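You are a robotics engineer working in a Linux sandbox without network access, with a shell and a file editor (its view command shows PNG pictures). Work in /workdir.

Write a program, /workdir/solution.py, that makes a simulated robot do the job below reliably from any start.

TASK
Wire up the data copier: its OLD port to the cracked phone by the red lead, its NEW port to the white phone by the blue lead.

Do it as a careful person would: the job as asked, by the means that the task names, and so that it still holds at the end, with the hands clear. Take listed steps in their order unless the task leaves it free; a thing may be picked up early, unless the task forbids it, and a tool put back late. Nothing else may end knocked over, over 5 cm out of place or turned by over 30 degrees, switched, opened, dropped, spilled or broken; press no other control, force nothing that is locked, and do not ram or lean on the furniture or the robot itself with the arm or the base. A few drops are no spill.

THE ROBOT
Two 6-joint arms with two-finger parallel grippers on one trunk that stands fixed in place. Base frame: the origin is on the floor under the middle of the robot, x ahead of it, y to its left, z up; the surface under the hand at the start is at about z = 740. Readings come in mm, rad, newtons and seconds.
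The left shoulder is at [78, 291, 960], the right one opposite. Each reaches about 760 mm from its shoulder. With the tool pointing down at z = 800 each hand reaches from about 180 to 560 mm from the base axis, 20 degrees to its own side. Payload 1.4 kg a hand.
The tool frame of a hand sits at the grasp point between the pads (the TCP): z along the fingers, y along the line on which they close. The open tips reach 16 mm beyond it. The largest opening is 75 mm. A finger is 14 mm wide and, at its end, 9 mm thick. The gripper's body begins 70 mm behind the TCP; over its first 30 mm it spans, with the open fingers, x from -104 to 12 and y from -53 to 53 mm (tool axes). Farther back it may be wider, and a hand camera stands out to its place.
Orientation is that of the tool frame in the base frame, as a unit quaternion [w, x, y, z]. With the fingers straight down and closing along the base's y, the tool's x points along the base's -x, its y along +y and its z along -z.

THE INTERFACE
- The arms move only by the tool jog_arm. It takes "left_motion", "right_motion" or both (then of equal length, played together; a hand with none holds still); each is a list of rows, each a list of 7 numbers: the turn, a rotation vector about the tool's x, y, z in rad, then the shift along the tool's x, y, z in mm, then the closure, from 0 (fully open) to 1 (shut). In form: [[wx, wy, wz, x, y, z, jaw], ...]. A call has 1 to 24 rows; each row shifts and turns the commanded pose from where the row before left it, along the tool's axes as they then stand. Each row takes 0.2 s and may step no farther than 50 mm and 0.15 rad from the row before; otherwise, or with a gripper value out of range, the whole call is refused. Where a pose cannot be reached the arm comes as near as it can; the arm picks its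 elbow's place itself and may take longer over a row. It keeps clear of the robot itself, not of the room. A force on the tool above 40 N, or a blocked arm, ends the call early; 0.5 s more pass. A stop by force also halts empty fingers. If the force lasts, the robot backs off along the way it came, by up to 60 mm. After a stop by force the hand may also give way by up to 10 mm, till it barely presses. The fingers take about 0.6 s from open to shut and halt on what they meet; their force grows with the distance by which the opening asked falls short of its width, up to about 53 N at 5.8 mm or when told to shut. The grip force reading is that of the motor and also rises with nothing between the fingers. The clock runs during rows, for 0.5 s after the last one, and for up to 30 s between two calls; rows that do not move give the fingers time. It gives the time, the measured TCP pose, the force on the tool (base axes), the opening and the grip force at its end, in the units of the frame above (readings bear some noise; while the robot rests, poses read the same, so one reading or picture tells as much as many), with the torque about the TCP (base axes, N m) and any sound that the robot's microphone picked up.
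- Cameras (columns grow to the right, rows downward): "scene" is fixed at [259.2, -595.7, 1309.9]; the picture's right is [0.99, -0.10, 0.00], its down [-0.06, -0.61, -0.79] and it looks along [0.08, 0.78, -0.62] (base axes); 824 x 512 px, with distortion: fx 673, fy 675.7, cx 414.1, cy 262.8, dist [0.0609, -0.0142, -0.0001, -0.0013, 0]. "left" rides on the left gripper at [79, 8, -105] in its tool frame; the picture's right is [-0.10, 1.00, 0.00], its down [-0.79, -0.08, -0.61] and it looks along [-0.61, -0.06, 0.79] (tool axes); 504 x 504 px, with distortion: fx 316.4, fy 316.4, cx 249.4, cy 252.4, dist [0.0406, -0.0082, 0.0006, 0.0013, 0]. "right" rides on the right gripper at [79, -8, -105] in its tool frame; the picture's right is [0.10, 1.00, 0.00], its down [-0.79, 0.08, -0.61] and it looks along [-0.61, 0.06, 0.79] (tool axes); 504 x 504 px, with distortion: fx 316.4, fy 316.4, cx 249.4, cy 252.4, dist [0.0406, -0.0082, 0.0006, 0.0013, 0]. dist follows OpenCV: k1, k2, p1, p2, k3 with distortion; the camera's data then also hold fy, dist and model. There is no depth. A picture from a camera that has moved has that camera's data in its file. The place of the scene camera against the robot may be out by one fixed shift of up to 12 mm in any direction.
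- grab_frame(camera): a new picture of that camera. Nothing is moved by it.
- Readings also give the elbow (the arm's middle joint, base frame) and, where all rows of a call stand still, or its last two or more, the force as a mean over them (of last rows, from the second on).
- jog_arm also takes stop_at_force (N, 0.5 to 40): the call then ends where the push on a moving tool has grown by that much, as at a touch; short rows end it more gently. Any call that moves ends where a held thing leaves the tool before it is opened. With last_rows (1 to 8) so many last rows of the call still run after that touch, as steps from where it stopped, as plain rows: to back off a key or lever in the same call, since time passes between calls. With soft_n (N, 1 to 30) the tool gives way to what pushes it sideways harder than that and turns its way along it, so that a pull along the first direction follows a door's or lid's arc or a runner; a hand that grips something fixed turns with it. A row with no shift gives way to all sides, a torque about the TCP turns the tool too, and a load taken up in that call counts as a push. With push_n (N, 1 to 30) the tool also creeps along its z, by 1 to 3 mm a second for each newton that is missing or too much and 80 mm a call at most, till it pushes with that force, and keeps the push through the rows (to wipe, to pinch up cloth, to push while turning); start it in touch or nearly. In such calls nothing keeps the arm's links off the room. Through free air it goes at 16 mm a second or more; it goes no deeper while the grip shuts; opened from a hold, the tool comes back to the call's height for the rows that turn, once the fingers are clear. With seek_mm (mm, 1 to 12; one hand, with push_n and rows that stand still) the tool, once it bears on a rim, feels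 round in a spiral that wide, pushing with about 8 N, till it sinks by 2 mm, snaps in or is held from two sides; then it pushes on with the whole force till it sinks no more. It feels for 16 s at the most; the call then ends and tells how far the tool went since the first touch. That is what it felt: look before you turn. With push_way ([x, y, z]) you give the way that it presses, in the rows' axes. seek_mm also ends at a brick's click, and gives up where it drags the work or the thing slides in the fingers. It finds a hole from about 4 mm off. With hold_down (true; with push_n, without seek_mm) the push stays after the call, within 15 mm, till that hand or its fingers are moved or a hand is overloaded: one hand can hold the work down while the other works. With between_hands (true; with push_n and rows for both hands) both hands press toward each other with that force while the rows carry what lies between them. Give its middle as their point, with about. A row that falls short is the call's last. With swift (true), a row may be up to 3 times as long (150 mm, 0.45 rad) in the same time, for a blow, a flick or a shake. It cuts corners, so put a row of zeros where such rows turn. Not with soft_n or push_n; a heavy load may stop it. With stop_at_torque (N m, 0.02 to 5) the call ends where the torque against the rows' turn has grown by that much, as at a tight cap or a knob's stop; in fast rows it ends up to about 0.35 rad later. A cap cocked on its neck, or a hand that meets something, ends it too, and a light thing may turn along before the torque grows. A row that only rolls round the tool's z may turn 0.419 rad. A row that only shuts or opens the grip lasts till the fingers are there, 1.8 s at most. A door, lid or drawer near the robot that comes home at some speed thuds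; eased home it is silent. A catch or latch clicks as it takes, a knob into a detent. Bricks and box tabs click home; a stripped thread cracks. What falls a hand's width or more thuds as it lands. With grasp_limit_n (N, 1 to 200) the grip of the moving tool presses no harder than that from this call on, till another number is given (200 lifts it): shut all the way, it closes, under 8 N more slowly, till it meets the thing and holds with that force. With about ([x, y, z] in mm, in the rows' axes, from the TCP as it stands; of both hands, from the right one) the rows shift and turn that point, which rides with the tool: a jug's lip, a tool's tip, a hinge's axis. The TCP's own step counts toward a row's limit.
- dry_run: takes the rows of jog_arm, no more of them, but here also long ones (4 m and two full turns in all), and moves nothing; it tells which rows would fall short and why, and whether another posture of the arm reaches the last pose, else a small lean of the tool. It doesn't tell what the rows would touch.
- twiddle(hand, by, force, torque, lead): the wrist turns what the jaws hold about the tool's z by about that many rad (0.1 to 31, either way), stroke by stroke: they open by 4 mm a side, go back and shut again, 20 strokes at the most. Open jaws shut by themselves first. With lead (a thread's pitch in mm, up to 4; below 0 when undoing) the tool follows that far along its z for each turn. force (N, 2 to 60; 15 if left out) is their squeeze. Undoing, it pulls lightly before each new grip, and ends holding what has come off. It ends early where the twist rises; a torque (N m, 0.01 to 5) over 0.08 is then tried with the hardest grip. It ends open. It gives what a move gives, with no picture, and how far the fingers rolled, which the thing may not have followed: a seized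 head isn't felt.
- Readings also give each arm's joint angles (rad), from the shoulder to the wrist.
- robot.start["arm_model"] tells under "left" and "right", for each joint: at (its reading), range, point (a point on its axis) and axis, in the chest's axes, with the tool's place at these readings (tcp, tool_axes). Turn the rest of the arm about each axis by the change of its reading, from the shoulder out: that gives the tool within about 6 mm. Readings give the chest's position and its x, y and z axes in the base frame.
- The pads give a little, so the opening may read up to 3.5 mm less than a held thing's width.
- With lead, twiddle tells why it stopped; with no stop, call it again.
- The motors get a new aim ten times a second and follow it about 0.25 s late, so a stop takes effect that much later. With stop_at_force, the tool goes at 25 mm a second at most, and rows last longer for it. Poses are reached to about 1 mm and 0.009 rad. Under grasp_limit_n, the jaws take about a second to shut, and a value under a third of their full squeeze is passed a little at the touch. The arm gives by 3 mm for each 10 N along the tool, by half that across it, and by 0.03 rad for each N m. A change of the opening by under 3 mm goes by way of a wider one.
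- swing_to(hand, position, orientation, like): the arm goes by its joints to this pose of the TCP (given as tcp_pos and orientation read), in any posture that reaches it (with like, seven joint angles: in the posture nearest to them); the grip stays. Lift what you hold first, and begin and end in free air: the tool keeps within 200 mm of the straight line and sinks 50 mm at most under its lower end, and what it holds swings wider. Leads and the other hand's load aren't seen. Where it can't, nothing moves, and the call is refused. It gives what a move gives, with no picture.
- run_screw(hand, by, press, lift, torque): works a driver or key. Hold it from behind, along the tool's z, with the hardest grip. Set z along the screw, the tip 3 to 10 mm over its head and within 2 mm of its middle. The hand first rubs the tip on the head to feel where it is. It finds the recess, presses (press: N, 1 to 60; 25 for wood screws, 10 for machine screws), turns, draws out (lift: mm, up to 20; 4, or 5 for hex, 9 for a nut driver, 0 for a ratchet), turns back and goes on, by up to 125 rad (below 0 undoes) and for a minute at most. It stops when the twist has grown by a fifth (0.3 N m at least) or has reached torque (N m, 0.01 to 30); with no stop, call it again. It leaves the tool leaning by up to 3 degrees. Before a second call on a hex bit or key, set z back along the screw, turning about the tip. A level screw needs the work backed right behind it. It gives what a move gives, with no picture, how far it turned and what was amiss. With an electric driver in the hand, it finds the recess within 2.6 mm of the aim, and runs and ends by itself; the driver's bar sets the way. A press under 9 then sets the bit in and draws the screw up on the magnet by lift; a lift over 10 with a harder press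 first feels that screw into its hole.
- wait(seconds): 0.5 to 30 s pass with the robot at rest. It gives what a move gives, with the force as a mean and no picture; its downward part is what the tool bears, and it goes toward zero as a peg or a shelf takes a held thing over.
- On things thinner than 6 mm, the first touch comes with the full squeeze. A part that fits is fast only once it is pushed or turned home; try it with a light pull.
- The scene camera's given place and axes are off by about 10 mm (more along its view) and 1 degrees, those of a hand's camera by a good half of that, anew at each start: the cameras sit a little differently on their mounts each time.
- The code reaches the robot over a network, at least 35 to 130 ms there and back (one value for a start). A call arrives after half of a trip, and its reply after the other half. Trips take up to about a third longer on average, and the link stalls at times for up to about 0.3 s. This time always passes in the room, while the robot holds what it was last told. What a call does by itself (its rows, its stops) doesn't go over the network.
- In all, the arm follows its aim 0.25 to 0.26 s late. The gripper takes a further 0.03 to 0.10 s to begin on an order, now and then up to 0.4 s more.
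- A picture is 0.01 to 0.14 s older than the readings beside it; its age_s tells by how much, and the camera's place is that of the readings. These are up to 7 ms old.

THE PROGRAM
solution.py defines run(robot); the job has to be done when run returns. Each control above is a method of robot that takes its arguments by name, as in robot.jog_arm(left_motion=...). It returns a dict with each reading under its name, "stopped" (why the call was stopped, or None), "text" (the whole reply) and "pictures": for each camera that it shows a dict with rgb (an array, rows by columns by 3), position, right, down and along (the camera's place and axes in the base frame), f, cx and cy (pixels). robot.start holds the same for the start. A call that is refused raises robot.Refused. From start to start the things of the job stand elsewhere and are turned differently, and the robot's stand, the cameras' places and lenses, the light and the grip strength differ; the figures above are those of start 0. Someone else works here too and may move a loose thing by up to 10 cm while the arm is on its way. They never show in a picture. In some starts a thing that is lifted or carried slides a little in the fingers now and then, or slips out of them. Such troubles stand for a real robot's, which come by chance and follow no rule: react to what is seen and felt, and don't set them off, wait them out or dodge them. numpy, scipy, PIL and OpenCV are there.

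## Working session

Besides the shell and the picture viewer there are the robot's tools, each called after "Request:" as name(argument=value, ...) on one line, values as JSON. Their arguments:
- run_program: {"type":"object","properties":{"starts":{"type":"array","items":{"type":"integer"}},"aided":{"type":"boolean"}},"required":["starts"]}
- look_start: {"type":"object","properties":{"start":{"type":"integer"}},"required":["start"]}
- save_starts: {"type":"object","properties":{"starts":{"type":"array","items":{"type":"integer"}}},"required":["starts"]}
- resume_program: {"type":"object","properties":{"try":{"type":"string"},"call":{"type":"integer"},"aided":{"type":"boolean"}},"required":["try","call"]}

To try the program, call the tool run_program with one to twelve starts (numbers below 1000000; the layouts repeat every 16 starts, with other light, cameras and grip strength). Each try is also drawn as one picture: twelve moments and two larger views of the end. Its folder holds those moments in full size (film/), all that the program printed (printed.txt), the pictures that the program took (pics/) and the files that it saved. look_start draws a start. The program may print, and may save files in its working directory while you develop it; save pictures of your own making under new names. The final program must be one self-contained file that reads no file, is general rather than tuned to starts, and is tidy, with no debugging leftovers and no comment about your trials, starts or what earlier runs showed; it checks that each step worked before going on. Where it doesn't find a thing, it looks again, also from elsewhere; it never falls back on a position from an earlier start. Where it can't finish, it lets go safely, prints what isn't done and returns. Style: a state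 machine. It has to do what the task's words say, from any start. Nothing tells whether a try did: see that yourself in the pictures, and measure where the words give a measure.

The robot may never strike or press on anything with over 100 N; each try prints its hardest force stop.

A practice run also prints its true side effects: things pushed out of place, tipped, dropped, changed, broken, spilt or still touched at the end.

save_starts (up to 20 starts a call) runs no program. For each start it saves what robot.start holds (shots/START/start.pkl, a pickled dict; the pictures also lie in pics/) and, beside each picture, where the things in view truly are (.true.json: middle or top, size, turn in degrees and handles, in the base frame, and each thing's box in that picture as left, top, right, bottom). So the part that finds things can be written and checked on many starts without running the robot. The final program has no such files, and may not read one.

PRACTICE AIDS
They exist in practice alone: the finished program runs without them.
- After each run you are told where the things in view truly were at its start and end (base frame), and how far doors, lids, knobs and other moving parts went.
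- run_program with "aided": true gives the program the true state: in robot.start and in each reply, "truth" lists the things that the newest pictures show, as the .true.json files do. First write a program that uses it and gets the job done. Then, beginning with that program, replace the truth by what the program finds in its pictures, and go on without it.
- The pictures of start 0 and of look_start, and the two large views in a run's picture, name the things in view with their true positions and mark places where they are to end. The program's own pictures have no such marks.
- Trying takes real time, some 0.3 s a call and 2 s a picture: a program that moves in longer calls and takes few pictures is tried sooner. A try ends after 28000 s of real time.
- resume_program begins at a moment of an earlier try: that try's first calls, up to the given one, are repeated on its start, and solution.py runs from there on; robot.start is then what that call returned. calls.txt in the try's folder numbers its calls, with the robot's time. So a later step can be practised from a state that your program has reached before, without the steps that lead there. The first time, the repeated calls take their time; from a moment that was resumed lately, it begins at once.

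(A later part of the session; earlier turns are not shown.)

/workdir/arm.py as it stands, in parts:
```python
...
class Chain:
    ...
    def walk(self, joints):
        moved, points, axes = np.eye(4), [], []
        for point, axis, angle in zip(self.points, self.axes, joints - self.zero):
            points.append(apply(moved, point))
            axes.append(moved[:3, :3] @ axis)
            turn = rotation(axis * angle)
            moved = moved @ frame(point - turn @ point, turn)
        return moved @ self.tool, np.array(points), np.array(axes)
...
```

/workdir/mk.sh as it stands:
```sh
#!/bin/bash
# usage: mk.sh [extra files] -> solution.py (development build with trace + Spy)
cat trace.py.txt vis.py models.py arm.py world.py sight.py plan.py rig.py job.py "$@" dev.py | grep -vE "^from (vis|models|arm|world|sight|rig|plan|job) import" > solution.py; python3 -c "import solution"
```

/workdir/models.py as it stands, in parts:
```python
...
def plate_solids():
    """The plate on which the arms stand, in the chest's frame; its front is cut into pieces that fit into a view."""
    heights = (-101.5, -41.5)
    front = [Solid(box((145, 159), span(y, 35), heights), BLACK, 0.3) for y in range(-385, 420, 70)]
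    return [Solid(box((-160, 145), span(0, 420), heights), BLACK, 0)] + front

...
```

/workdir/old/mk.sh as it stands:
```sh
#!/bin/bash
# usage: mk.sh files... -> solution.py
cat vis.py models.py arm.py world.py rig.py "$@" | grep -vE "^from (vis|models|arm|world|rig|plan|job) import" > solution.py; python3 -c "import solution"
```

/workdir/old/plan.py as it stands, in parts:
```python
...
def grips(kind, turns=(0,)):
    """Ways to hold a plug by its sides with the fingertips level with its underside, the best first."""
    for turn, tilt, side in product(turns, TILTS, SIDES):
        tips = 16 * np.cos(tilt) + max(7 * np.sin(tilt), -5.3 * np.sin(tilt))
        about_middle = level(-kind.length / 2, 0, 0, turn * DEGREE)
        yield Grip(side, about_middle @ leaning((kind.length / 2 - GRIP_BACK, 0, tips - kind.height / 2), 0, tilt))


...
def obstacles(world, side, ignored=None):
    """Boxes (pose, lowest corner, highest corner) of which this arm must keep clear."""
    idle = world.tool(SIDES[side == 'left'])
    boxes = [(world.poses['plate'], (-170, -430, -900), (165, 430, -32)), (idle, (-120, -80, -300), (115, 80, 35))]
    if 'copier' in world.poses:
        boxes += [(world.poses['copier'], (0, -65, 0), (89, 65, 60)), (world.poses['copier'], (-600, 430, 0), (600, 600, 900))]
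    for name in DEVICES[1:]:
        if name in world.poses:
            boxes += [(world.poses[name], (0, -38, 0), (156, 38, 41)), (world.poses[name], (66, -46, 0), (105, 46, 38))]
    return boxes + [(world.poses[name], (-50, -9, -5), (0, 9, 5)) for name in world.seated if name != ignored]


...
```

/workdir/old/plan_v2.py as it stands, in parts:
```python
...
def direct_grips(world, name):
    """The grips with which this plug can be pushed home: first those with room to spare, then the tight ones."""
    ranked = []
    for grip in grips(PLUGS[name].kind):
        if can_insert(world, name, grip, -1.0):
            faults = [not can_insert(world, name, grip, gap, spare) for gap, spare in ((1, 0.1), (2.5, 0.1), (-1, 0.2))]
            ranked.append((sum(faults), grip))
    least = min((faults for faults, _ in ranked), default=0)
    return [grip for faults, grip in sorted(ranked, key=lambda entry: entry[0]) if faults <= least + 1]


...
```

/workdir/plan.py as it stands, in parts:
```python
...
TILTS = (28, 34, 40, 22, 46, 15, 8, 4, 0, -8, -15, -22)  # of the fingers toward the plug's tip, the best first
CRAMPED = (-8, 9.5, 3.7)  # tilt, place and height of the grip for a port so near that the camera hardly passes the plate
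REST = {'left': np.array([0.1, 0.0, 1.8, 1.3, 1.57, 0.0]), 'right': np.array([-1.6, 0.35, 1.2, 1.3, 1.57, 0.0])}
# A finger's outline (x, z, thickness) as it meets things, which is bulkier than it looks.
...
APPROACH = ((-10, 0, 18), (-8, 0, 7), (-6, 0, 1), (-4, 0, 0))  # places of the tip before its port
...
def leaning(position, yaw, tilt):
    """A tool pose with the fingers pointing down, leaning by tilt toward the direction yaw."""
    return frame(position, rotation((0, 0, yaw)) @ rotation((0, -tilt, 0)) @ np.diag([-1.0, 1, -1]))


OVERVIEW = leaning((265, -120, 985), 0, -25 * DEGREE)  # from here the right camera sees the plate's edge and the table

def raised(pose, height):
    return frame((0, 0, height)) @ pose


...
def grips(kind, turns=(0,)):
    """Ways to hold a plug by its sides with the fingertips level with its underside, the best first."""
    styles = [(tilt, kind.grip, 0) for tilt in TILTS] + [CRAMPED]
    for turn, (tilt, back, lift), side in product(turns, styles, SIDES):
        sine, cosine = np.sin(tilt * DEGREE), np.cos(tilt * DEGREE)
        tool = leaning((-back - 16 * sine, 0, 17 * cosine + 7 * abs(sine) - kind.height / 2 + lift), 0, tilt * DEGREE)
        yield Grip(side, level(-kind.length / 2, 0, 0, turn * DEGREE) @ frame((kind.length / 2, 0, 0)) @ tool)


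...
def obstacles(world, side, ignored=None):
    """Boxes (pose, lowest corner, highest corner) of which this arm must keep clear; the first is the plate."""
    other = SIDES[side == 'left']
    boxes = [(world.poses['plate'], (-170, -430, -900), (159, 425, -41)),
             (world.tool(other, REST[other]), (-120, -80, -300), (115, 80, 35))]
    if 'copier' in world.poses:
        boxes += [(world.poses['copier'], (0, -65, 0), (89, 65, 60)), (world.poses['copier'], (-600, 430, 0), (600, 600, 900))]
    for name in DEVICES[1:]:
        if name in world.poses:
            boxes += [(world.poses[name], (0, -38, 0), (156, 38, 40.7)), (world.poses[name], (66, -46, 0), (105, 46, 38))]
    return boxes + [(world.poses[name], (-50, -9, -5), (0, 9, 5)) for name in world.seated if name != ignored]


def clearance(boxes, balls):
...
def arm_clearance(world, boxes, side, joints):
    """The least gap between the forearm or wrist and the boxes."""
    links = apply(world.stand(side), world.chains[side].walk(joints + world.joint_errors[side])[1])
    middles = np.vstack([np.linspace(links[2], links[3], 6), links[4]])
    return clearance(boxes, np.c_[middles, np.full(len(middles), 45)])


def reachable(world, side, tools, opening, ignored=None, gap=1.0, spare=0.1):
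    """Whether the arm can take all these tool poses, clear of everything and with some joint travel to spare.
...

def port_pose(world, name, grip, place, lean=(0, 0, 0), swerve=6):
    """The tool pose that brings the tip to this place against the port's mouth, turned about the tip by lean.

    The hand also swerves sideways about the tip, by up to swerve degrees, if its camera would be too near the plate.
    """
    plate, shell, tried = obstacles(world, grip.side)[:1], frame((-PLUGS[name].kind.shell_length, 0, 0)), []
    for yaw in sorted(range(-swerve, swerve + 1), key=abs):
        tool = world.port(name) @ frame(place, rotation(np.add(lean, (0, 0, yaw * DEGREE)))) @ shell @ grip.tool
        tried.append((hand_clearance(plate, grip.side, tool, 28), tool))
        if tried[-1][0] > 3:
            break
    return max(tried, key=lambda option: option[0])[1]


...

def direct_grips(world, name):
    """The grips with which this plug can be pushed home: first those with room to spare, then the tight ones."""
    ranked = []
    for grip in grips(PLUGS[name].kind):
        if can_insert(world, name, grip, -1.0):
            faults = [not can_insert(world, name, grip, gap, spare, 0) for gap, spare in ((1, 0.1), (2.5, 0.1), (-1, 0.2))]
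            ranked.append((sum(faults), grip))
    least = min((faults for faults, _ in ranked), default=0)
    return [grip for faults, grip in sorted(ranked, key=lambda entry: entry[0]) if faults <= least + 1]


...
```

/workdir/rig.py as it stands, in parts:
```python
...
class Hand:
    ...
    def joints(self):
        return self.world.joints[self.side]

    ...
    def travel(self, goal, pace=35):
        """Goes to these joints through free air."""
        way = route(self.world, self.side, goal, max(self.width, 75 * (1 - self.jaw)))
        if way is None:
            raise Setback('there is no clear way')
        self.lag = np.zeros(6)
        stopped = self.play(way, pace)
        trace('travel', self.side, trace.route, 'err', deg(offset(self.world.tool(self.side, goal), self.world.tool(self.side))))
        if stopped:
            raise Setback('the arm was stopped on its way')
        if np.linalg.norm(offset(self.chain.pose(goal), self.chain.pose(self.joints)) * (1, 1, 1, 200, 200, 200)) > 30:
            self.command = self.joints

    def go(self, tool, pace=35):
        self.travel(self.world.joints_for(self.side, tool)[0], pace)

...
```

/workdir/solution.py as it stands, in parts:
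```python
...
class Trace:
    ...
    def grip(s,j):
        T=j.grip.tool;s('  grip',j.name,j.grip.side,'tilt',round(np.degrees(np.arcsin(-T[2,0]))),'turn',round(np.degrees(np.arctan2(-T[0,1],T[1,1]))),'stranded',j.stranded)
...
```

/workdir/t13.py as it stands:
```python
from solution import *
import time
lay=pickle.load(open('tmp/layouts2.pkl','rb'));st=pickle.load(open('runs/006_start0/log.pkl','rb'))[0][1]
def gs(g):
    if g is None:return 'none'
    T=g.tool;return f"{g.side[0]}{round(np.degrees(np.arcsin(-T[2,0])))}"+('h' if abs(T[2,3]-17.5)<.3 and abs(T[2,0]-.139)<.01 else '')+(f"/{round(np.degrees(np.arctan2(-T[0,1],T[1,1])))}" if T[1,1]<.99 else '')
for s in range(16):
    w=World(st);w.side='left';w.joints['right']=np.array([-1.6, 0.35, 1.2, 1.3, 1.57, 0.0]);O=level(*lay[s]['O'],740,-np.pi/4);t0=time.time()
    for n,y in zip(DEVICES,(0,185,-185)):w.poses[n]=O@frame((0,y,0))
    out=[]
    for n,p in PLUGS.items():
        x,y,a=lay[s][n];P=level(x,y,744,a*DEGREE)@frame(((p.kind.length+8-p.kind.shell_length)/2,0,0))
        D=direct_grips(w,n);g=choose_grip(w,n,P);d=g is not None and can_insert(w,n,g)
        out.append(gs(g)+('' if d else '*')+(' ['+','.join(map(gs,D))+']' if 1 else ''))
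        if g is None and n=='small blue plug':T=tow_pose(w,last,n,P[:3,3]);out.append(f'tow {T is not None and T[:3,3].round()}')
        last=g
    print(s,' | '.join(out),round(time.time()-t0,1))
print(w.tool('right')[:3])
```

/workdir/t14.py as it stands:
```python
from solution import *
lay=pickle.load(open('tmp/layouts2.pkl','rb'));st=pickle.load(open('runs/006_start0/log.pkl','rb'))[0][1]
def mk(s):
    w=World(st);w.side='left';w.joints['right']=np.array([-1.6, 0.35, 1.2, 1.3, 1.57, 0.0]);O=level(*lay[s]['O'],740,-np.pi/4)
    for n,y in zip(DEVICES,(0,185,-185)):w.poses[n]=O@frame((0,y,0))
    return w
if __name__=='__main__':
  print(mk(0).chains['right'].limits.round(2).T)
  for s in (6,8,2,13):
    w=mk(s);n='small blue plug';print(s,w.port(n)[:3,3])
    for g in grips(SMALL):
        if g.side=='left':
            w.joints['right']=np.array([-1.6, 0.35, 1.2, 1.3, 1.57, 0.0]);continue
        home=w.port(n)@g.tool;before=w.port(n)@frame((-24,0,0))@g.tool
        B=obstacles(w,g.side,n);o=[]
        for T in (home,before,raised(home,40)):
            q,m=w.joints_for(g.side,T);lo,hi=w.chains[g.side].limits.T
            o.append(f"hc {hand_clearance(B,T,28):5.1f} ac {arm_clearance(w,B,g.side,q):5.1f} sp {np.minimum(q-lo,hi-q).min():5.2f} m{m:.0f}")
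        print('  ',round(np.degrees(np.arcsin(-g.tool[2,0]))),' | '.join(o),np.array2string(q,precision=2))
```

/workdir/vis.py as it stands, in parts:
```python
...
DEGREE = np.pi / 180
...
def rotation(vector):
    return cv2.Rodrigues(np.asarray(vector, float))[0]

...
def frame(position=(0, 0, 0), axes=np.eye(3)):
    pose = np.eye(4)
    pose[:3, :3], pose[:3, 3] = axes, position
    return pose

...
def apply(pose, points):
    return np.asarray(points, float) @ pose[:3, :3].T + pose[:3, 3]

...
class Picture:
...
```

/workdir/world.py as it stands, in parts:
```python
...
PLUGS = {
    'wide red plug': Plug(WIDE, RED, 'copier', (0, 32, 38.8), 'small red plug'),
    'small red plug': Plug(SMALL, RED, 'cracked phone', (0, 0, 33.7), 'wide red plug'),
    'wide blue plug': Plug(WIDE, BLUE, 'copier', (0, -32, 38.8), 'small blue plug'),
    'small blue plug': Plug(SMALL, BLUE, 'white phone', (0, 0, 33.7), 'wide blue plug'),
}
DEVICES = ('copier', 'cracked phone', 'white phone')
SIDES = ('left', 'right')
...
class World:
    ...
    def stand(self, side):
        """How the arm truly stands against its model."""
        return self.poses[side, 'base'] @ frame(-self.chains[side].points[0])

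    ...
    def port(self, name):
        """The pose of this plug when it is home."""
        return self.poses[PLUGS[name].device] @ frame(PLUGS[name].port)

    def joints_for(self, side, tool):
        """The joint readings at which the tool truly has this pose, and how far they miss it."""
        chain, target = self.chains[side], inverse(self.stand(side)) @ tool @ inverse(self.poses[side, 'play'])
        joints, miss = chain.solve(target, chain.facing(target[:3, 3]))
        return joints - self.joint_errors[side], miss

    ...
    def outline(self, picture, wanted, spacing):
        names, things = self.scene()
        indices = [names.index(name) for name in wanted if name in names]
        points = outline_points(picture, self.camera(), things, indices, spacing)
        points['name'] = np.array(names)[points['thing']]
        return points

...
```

View /workdir/tmp/a.png

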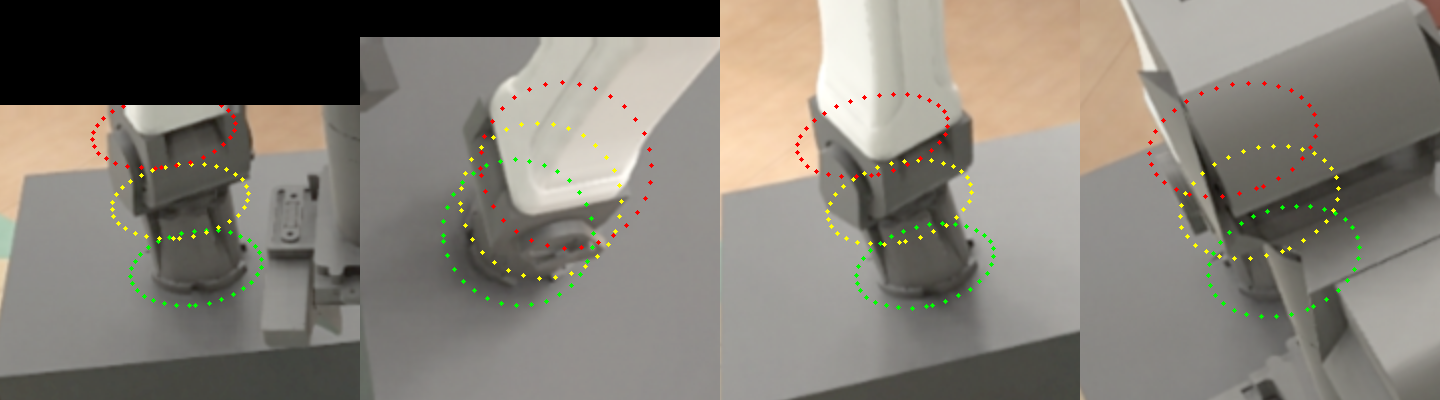

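```bash
cd /workdir; python3 - <<'E'
s=open('models.py').read()
s=s.replace("heights = (-101.5, -41.5)","heights = (-166, -102)").replace("(145, 159)","(145, 162)")
open('models.py','w').write(s)
s=open('plan.py').read()
a=s.index("CRAMPED =");b=s.index("REST =");s=s[:a]+s[b:]
s=s.replace("""    styles = [(tilt, kind.grip, 0) for tilt in TILTS] + [CRAMPED]
    for turn, (tilt, back, lift), side in product(turns, styles, SIDES):
""","""    for turn, tilt, side in product(turns, TILTS, SIDES):
""").replace("(-back - 16 * sine","(-kind.grip - 16 * sine").replace(" - kind.height / 2 + lift)"," - kind.height / 2)")
s=s.replace("""must keep clear; the first is the plate.""","must keep clear.")
s=s.replace("""    boxes = [(world.poses['plate'], (-170, -430, -900), (159, 425, -41)),
             (world.tool(other, REST[other]), (-120, -80, -300), (115, 80, 35))]
""","""    boxes = [(world.poses['plate'], (-170, -430, -900), (163, 425, -101)), (world.poses['plate'], (-60, -360, -101), (115, 360, 60)),
             (world.tool(other, REST[other]), (-120, -80, -300), (115, 80, 35))]
""")
s=s.replace('''    """The least gap between the forearm or wrist and the boxes."""
    links = apply(world.stand(side), world.chains[side].walk(joints + world.joint_errors[side])[1])
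    middles = np.vstack([np.linspace(links[2], links[3], 6), links[4]])
    return clearance(boxes, np.c_[middles, np.full(len(middles), 45)])
''','''    """The least gap between the forearm or wrist and the boxes, or between the camera and its own upper arm."""
    tool, links, _ = world.chains[side].walk(joints + world.joint_errors[side])
    own = np.linalg.norm(np.linspace(links[1], links[2], 8) - apply(tool, (86, 0, -114)), axis=1).min() - 65
    middles = apply(world.stand(side), np.vstack([np.linspace(links[2], links[3], 6), links[4]]))
    return min(own, clearance(boxes, np.c_[middles, np.full(len(middles), 45)]))
''')
a=s.index("def port_pose");b=s.index("def direct_grips")
s=s[:a]+'''def port_pose(world, name, grip, place, lean=(0, 0, 0)):
    """The tool pose that brings the tip to this place against the port's mouth, turned about the tip by lean."""
    return world.port(name) @ frame(place, rotation(lean)) @ frame((-PLUGS[name].kind.shell_length, 0, 0)) @ grip.tool


def can_insert(world, name, grip, gap=0.0, spare=0.1):
    """Whether a plug held with this grip can be pushed home and let go."""
    home, way = world.port(name) @ grip.tool, [port_pose(world, name, grip, place) for place in APPROACH]
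    return reachable(world, grip.side, [home, *way, raised(home, 40)], 28, name, gap, spare)


'''+s[b:]
s=s.replace("gap, spare, 0) for gap","gap, spare) for gap")
open('plan.py','w').write(s)
s=open('plan.py').read()
s=s.replace("np.array([-1.6, 0.35, 1.2, 1.3, 1.57, 0.0])","np.array([-1.4, 0.0, 1.7, 1.3, 1.57, 0.0])")
open('plan.py','w').write(s)
s=open('rig.py').read()
s=s.replace("(1, 1, 1, 200, 200, 200)) > 30","(1, 1, 1, 200, 200, 200)) > 14")
open('rig.py','w').write(s)
E
./mk.sh; cat > t29.py <<'E'
from t14 import *
p=Picture(st['pictures']['right']);p.masks={}
W=[mk(s) for s in (0,6,7,8,10,2)];res=[]
for x,y,z,h,t in product((230,270,310),(-220,-160,-100),(960,1020),(0,-25,-50,-75),(0,-8,-15)):
    T=leaning((x,y,z),h*DEGREE,t*DEGREE);o=[]
    if not reachable(W[0],'right',[T],75,gap=20,spare=.15):continue
    for w in W:
        w.side='right';w.joints['right']=w.joints_for('right',T)[0]
        a=w.outline(p,DEVICES,6);b=w.outline(p,['plate'],6);b=b['weight'][((b['pixel']>35)&(b['pixel']<470)).all(1)&(b['mix'].any(1))].sum()
        o.append((a['weight'].sum(),b))
    o=np.array(o);res.append((o[:,0].min(),o[:,0].mean(),o[:,1].min(),x,y,z,h,t))
for r in sorted([r for r in res if r[2]>10],reverse=True)[:12]:print(np.round(r))
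E
python3 t29.py & (python3 t13.py | cut -c1-330 | sed -E 's/\[l34,r34,l40,r40,l46,r46,l28,r28\]/[std]/g'); wait
```

```text
[ 225.  266.   14.  310. -220.  960.  -75.  -15.]
[ 215.  279.   14.  310. -220.  960.  -75.   -8.]
[ 212.  270.   13.  310. -160.  960.  -75.    0.]
[ 188.  251.   11.  270. -160.  960.  -75.    0.]
[ 188.  268.   13.  310. -100.  960.  -75.    0.]
[ 182.  275.   13.  310. -220.  960.  -75.    0.]
[ 172.  226.   11.  270. -160.  960.  -75.   -8.]
[ 172.  245.   14.  310. -160.  960.  -75.   -8.]
[ 160.  231.   10.  270. -220.  960.  -50.   -8.]
[ 159.  243.   12.  270. -220.  960.  -75.    0.]
[ 156.  222.   11.  270. -220.  960.  -75.  -15.]
[ 148.  235.   11.  270. -220.  960.  -75.   -8.]
0 l34 [std] | l28 [l28,l34,l40,l46,l22] | l34 [std] | r-22* [l28,r28,l34,r34,l40,r22,l46,r15,r8,l22,r4] 17.3
1 l34 [std] | l46/25* [l34,l40,l46,l28] | l34 [std] | r8 [r28,r34,r22,l46,r15,r8,l40,r4] 13.7
2 l34 [std] | l28 [l28,l34,l40,l22,l46] | l34 [std] | l-8* [r15,r8,r4] 9.8
3 l34 [std] | l34 [l34,l40,l46,l28] | l34 [std] | r28/-45* [r28,r22,l46,r15,r8,r34,l40,r4] 10.3
4 l34 [std] | l28 [l28,l34,l40,l22,l46] | l0* [std] | none* [r15,r8,r4] | tow [425.  89. 826.] 8.7
5 l34 [std] | l28 [l28,l34,l40,l22,l46] | l34 [std] | r-8/45* [r15,r8,r4] 9.7
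6 l34 [l34,r34,l40,r40,l46,r46,r28] | l34 [r28,l34,r34,l40,r40,r22,l46,r46,r15,r8,l28,r4] | l34 [l34,r34,l40,r40,l46,r46,r28] | r-15/45* [r8,r4] 10.9
7 r34 [r34,l40,r40,l46,r46,r28,l34] | l40/25* [l46,l40] | r34 [r34,l40,r40,l46,r46,r28] | r4 [r28,r34,r40,r22,r46,r15,r8,r4] 10.1
8 l34 [std] | l28 [l28,r28,l34,r34,l40,r40,l22,l46,r46,r22,l15,r15,r8] | l0/-25* [std] | none* [r8,r4] | tow [433. 103. 826.] 12.9
9 l34 [std] | l40 [l40,l46,l34] | l34 [std] | r28 [r28,r34,l40,r40,r22,l46,r46,r15,r8,l34,r4] 8.8
10 l34 [std] | l28/25* [l34,l40,l46,l28] | l34 [std] | l15/-25* [l28,r28,l34,r34,l40,r40,l22,r22,l46,r46,r15,r8,r4] 14.1
11 l34 [std] | l34 [l34,l40,l46,l28] | l34 [std] | l22/-25* [l28,r28,l34,r34,l40,r40,l22,r22,l46,r46,r15,r8,r4] 11.6
12 l34 [std] | l34 [l28,l34,l40,l46,l22] | l22* [std] | r15 [l28,r28,l34,r34,l40,r22,l46,r15,r8,l22,r4] 10.4
13 l34 [std] | l28 [l28,l34,l40,l22,l46] | l34 [std] | l28/-25* [r15,r8,r4] 11.6
14 l34 [std] | l34 [l34,l40,l46,l28] | l34 [std] | r8 [l28,r28,l34,r34,l40,r40,l22,r22,l46,r46,r15,r8,r4] 10.4
15 l34 [std] | l28 [l28,l34,l40,l22,l46] | l34 [std] | none* [r15,r8,r4] | tow [403. 167. 828.] 7.5
[[   0.     1.    -0.    49.9]
 [   1.    -0.    -0.3 -681.3]
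 [  -0.3    0.    -1.  1029.7]]
```

```bash
cd /workdir; sed -i 's/OVERVIEW = leaning((265, -120, 985), 0, -25 \* DEGREE)/OVERVIEW = leaning((310, -190, 960), -72 * DEGREE, -6 * DEGREE)/' plan.py; ./mk.sh; python3 -c "
from t14 import *
print(np.array2string(mk(0).joints_for('right',OVERVIEW)[0],precision=2))"
cat > ev.sh <<'E'
#!/bin/bash
# key events of a run
for d in runs/$1*; do echo "== $d"; grep -E "${2:-SETBACK|STATE (tow|set_down|recover|draw|inspect)|grip |!!|plate|home|slid|surprise|not reg|END|lay at|tow to}" $d/dev.txt | grep -v "STATE tow" | cut -c1-150 | sed -E 's/np.float64//g'; done
E
chmod +x ev.sh
```

```text
[0.19 0.01 1.91 1.23 1.47 1.45]
```

Request:
run_program(starts=[9,14], aided=true)

```text
start 9: the program ran to its end; ended at 305 s after 185 calls; force stops 0; side effects: none; picture: runs/020_start9/film.png
truly, at the start (base frame, mm): red data lead middle [449.0, 81.0, 742.0]; wide red plug middle [516.0, -14.0, 744.0], turned -93.0 degrees; small red plug middle [546.0, 138.0, 744.0], turned -111.0 degrees; blue data lead middle [259.0, -77.0, 742.0]; wide blue plug middle [360.0, -20.0, 744.0], turned -112.0 degrees; small blue plug middle [323.0, -170.0, 744.0], turned -94.0 degrees; mailer left inner wall middle [199.0, -303.0, 741.0], turned to 0.0 degrees (shut 90.0, open 0.0); mailer left wall top middle [174.0, -328.0, 741.0], turned to 0.0 degrees (shut 90.0, open 0.0); mailer left outer wall middle [149.0, -353.0, 741.0], turned to -0.0 degrees (shut 90.0, open 0.0)
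truly, at the end (base frame, mm): red data lead middle [488.0, 21.0, 764.0]; wide red plug middle [493.0, -94.0, 779.0], turned -135.0 degrees; small red plug middle [601.0, 14.0, 774.0], turned -135.0 degrees; blue data lead middle [332.0, -135.0, 762.0]; wide blue plug middle [447.0, -139.0, 779.0], turned -135.0 degrees; small blue plug middle [340.0, -248.0, 774.0], turned -135.0 degrees; mailer back wall middle [120.0, -509.0, 741.0], turned to -0.0 degrees (shut 90.0, open 0.0); mailer lid middle [181.0, -570.0, 741.0], turned to -0.0 degrees (shut 90.0, open 0.0); mailer right back ear middle [34.0, -592.0, 741.0], turned to 0.0 degrees (shut 90.0, open 0.0); mailer right lid wing middle [103.0, -649.0, 741.0], turned to 0.0 degrees (shut 90.0, open 0.0); mailer middle [56.0, -445.0, 741.0], turned -135.0 degrees; mailer left back ear middle [203.0, -423.0, 741.0], turned to 0.0 degrees (shut 90.0, open 0.0); mailer left lid wing middle [260.0, -492.0, 741.0], turned to 0.0 degrees (shut 90.0, open 0.0); mailer tuck flap middle [240.0, -630.0, 741.0], turned to -0.0 degrees (shut 90.0, open 0.0); mailer right outer wall middle [-36.0, -538.0, 741.0], turned to -0.0 degrees (shut 90.0, open 0.0); mailer right wall top middle [-62.0, -563.0, 741.0], turned to 0.0 degrees (shut 90.0, open 0.0)
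truly, parts that move: mailer left inner wall turns from 90 (shut) to 0 (open) degrees: 0 at the start, 0 to 0 on the way, 0 at the end; mailer left wall top turns from 90 (shut) to 0 (open) degrees: 0 at the start, 0 to 0 on the way, 0 at the end; mailer left outer wall turns from 90 (shut) to 0 (open) degrees: -0 at the start, -0 to -0 on the way, -0 at the end; mailer left back ear turns from 90 (shut) to 0 (open) degrees: 0 at the start, 0 to 0 on the way, 0 at the end; mailer left lid wing turns from 90 (shut) to 0 (open) degrees: 0 at the start, 0 to 0 on the way, 0 at the end; mailer back wall turns from 90 (shut) to 0 (open) degrees: -0 at the start, -0 to -0 on the way, -0 at the end; mailer lid turns from 90 (shut) to 0 (open) degrees: -0 at the start, -0 to -0 on the way, -0 at the end; mailer tuck flap turns from 90 (shut) to 0 (open) degrees: -0 at the start, -0 to -0 on the way, -0 at the end
All four plugs are home.

start 14: the program ran to its end; ended at 282 s after 184 calls; force stops 0; side effects: none; picture: runs/020_start14/film.png
truly, at the start (base frame, mm): red data lead middle [393.0, 143.0, 742.0]; wide red plug middle [399.0, 27.0, 744.0], turned -125.0 degrees; small red plug middle [505.0, 140.0, 744.0], turned -143.0 degrees; blue data lead middle [258.0, -69.0, 742.0]; wide blue plug middle [373.0, -52.0, 744.0], turned -133.0 degrees; small blue plug middle [284.0, -179.0, 744.0], turned -115.0 degrees; mailer left lid wing middle [260.0, -421.0, 741.0], turned to 0.0 degrees (shut 90.0, open 0.0); mailer lid middle [181.0, -500.0, 741.0], turned to -0.0 degrees (shut 90.0, open 0.0); mailer left back ear middle [203.0, -352.0, 741.0], turned to 0.0 degrees (shut 90.0, open 0.0); mailer tuck flap middle [241.0, -559.0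, 741.0], turned to -0.0 degrees (shut 90.0, open 0.0); mailer back wall middle [120.0, -438.0, 741.0], turned to -0.0 degrees (shut 90.0, open 0.0); mailer leaflet middle [314.0, -703.0, 873.0], turned -135.0 degrees; mailer left outer wall middle [149.0, -282.0, 741.0], turned to -0.0 degrees (shut 90.0, open 0.0); mailer left wall top middle [175.0, -257.0, 741.0], turned to 0.0 degrees (shut 90.0, open 0.0); mailer left inner wall middle [199.0, -232.0, 741.0], turned to 0.0 degrees (shut 90.0, open 0.0)
truly, at the end (base frame, mm): red data lead middle [488.0, 92.0, 763.0]; wide red plug middle [493.0, -23.0, 779.0], turned -135.0 degrees; small red plug middle [601.0, 85.0, 774.0], turned -135.0 degrees; blue data lead middle [332.0, -63.0, 764.0]; wide blue plug middle [448.0, -69.0, 779.0], turned -135.0 degrees; small blue plug middle [340.0, -177.0, 774.0], turned -135.0 degrees; mailer right lid wing middle [103.0, -578.0, 741.0], turned to 0.0 degrees (shut 90.0, open 0.0); mailer lid middle [181.0, -500.0, 741.0], turned to -0.0 degrees (shut 90.0, open 0.0); mailer right back ear middle [34.0, -522.0, 741.0], turned to 0.0 degrees (shut 90.0, open 0.0); mailer back wall middle [120.0, -438.0, 741.0], turned to -0.0 degrees (shut 90.0, open 0.0); mailer tuck flap middle [241.0, -559.0, 741.0], turned to -0.0 degrees (shut 90.0, open 0.0); mailer leaflet middle [314.0, -703.0, 873.0], turned -135.0 degrees; mailer right outer wall middle [-36.0, -467.0, 741.0], turned to -0.0 degrees (shut 90.0, open 0.0); mailer right wall top middle [-61.0, -493.0, 741.0], turned to 0.0 degrees (shut 90.0, open 0.0); mailer left lid wing middle [260.0, -421.0, 741.0], turned to 0.0 degrees (shut 90.0, open 0.0); mailer right inner wall middle [-86.0, -518.0, 741.0],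 turned to 0.0 degrees (shut 90.0, open 0.0)
truly, parts that move: mailer left lid wing turns from 90 (shut) to 0 (open) degrees: 0 at the start, 0 to 0 on the way, 0 at the end; mailer lid turns from 90 (shut) to 0 (open) degrees: -0 at the start, -0 to -0 on the way, -0 at the end; mailer left back ear turns from 90 (shut) to 0 (open) degrees: 0 at the start, 0 to 0 on the way, 0 at the end; mailer tuck flap turns from 90 (shut) to 0 (open) degrees: -0 at the start, -0 to -0 on the way, -0 at the end; mailer back wall turns from 90 (shut) to 0 (open) degrees: -0 at the start, -0 to -0 on the way, -0 at the end; mailer left outer wall turns from 90 (shut) to 0 (open) degrees: -0 at the start, -0 to -0 on the way, -0 at the end; mailer left wall top turns from 90 (shut) to 0 (open) degrees: 0 at the start, 0 to 0 on the way, 0 at the end; mailer left inner wall turns from 90 (shut) to 0 (open) degrees: 0 at the start, 0 to 0 on the way, 0 at the end
All four plugs are home.
```

```bash
cd /workdir; mkdir -p old/v3; cp vis.py models.py arm.py world.py sight.py plan.py rig.py job.py old/v3/; ./ev.sh 020
```

```text
== runs/020_start14
c3 p1 plate 34.8 0.64 [478.9 -55.3] [478.4 -47.9]
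c7 p3   grip wide red plug left tilt 34 turn 0 stranded None
c35 p15   !!  snap
c43 p19   home wide red plug True 0.94 [0.2 0.  0.1 0.  0.1 0. ]
c45 p20   grip small red plug left tilt 34 turn 0 stranded None
c87 p40   !!  snap
c95 p44   home small red plug True 0.95 [ 0.1 -0.   0.2 -0.1 -1.1 -0. ]
c99 p46   grip wide blue plug left tilt 34 turn 0 stranded None
c125 p58   !!  snap
c133 p62   home wide blue plug True 0.94 [ 0.4 -0.1  0.1 -0.3 -0.   0.2]
c135 p63   grip small blue plug left tilt 28 turn 0 stranded None
c167 p78   !!  snap
c175 p82   home small blue plug True 0.95 [ 0.1 -0.2  0.1 -0.4 -1.5  0.2]
c175 p82 STATE inspect small blue plug
c177 p83   home wide red plug True 0.93 [-0.1 -0.   0.   0.  -0.  -0.1]
c179 p84   home small red plug True 0.93 [-0.4 -0.2  0.1 -0.  -0.5 -0.2]
c181 p85   home wide blue plug True 0.93 [ 0.2 -0.1  0.   0.1 -0.  -0.3]
c183 p86   home small blue plug True 0.94 [ 0.1 -0.1  0.1 -0.3 -0.9  0. ]
c184 p86 END t 281.9 cpu 74.42
== runs/020_start9
c3 p1 plate 33.3 0.95 [ 473.5 -112.7] [ 477.4 -118.9]
c7 p3   grip wide red plug left tilt 34 turn 0 stranded None
c37 p16   !!  snap
c45 p20   home wide red plug True 0.94 [ 0.  -0.1  0.1  0.2  0.2 -0.1]
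c47 p21   grip small red plug left tilt 40 turn 0 stranded None
c81 p37   !!  snap
c89 p41   home small red plug True 0.94 [ 0.2 -0.   0.2 -0.  -1.1 -0.1]
c93 p43   grip wide blue plug left tilt 34 turn 0 stranded None
c127 p59   !!  snap
c135 p63   home wide blue plug True 0.93 [ 0.3 -0.2  0.   0.1 -0.2 -0.3]
c137 p64   grip small blue plug right tilt 28 turn 0 stranded None
c168 p78   !!  snap
c176 p82   home small blue plug True 0.94 [ 0.2 -0.1  0.1  0.3 -1.1  0.1]
c176 p82 STATE inspect small blue plug
c178 p83   home wide red plug True 0.93 [ 0.2 -0.2  0.   0.4 -0.   0.1]
c180 p84   home small red plug True 0.93 [-0.2  0.   0.2 -0.3 -0.  -0.5]
c182 p85   home wide blue plug True 0.93 [ 0.2 -0.2  0.  -0.2 -0.1 -0.1]
c184 p86   home small blue plug True 0.95 [-0.  -0.2  0.1  0.4 -1.1  0.2]
c185 p86 END t 304.6 cpu 81.7
```

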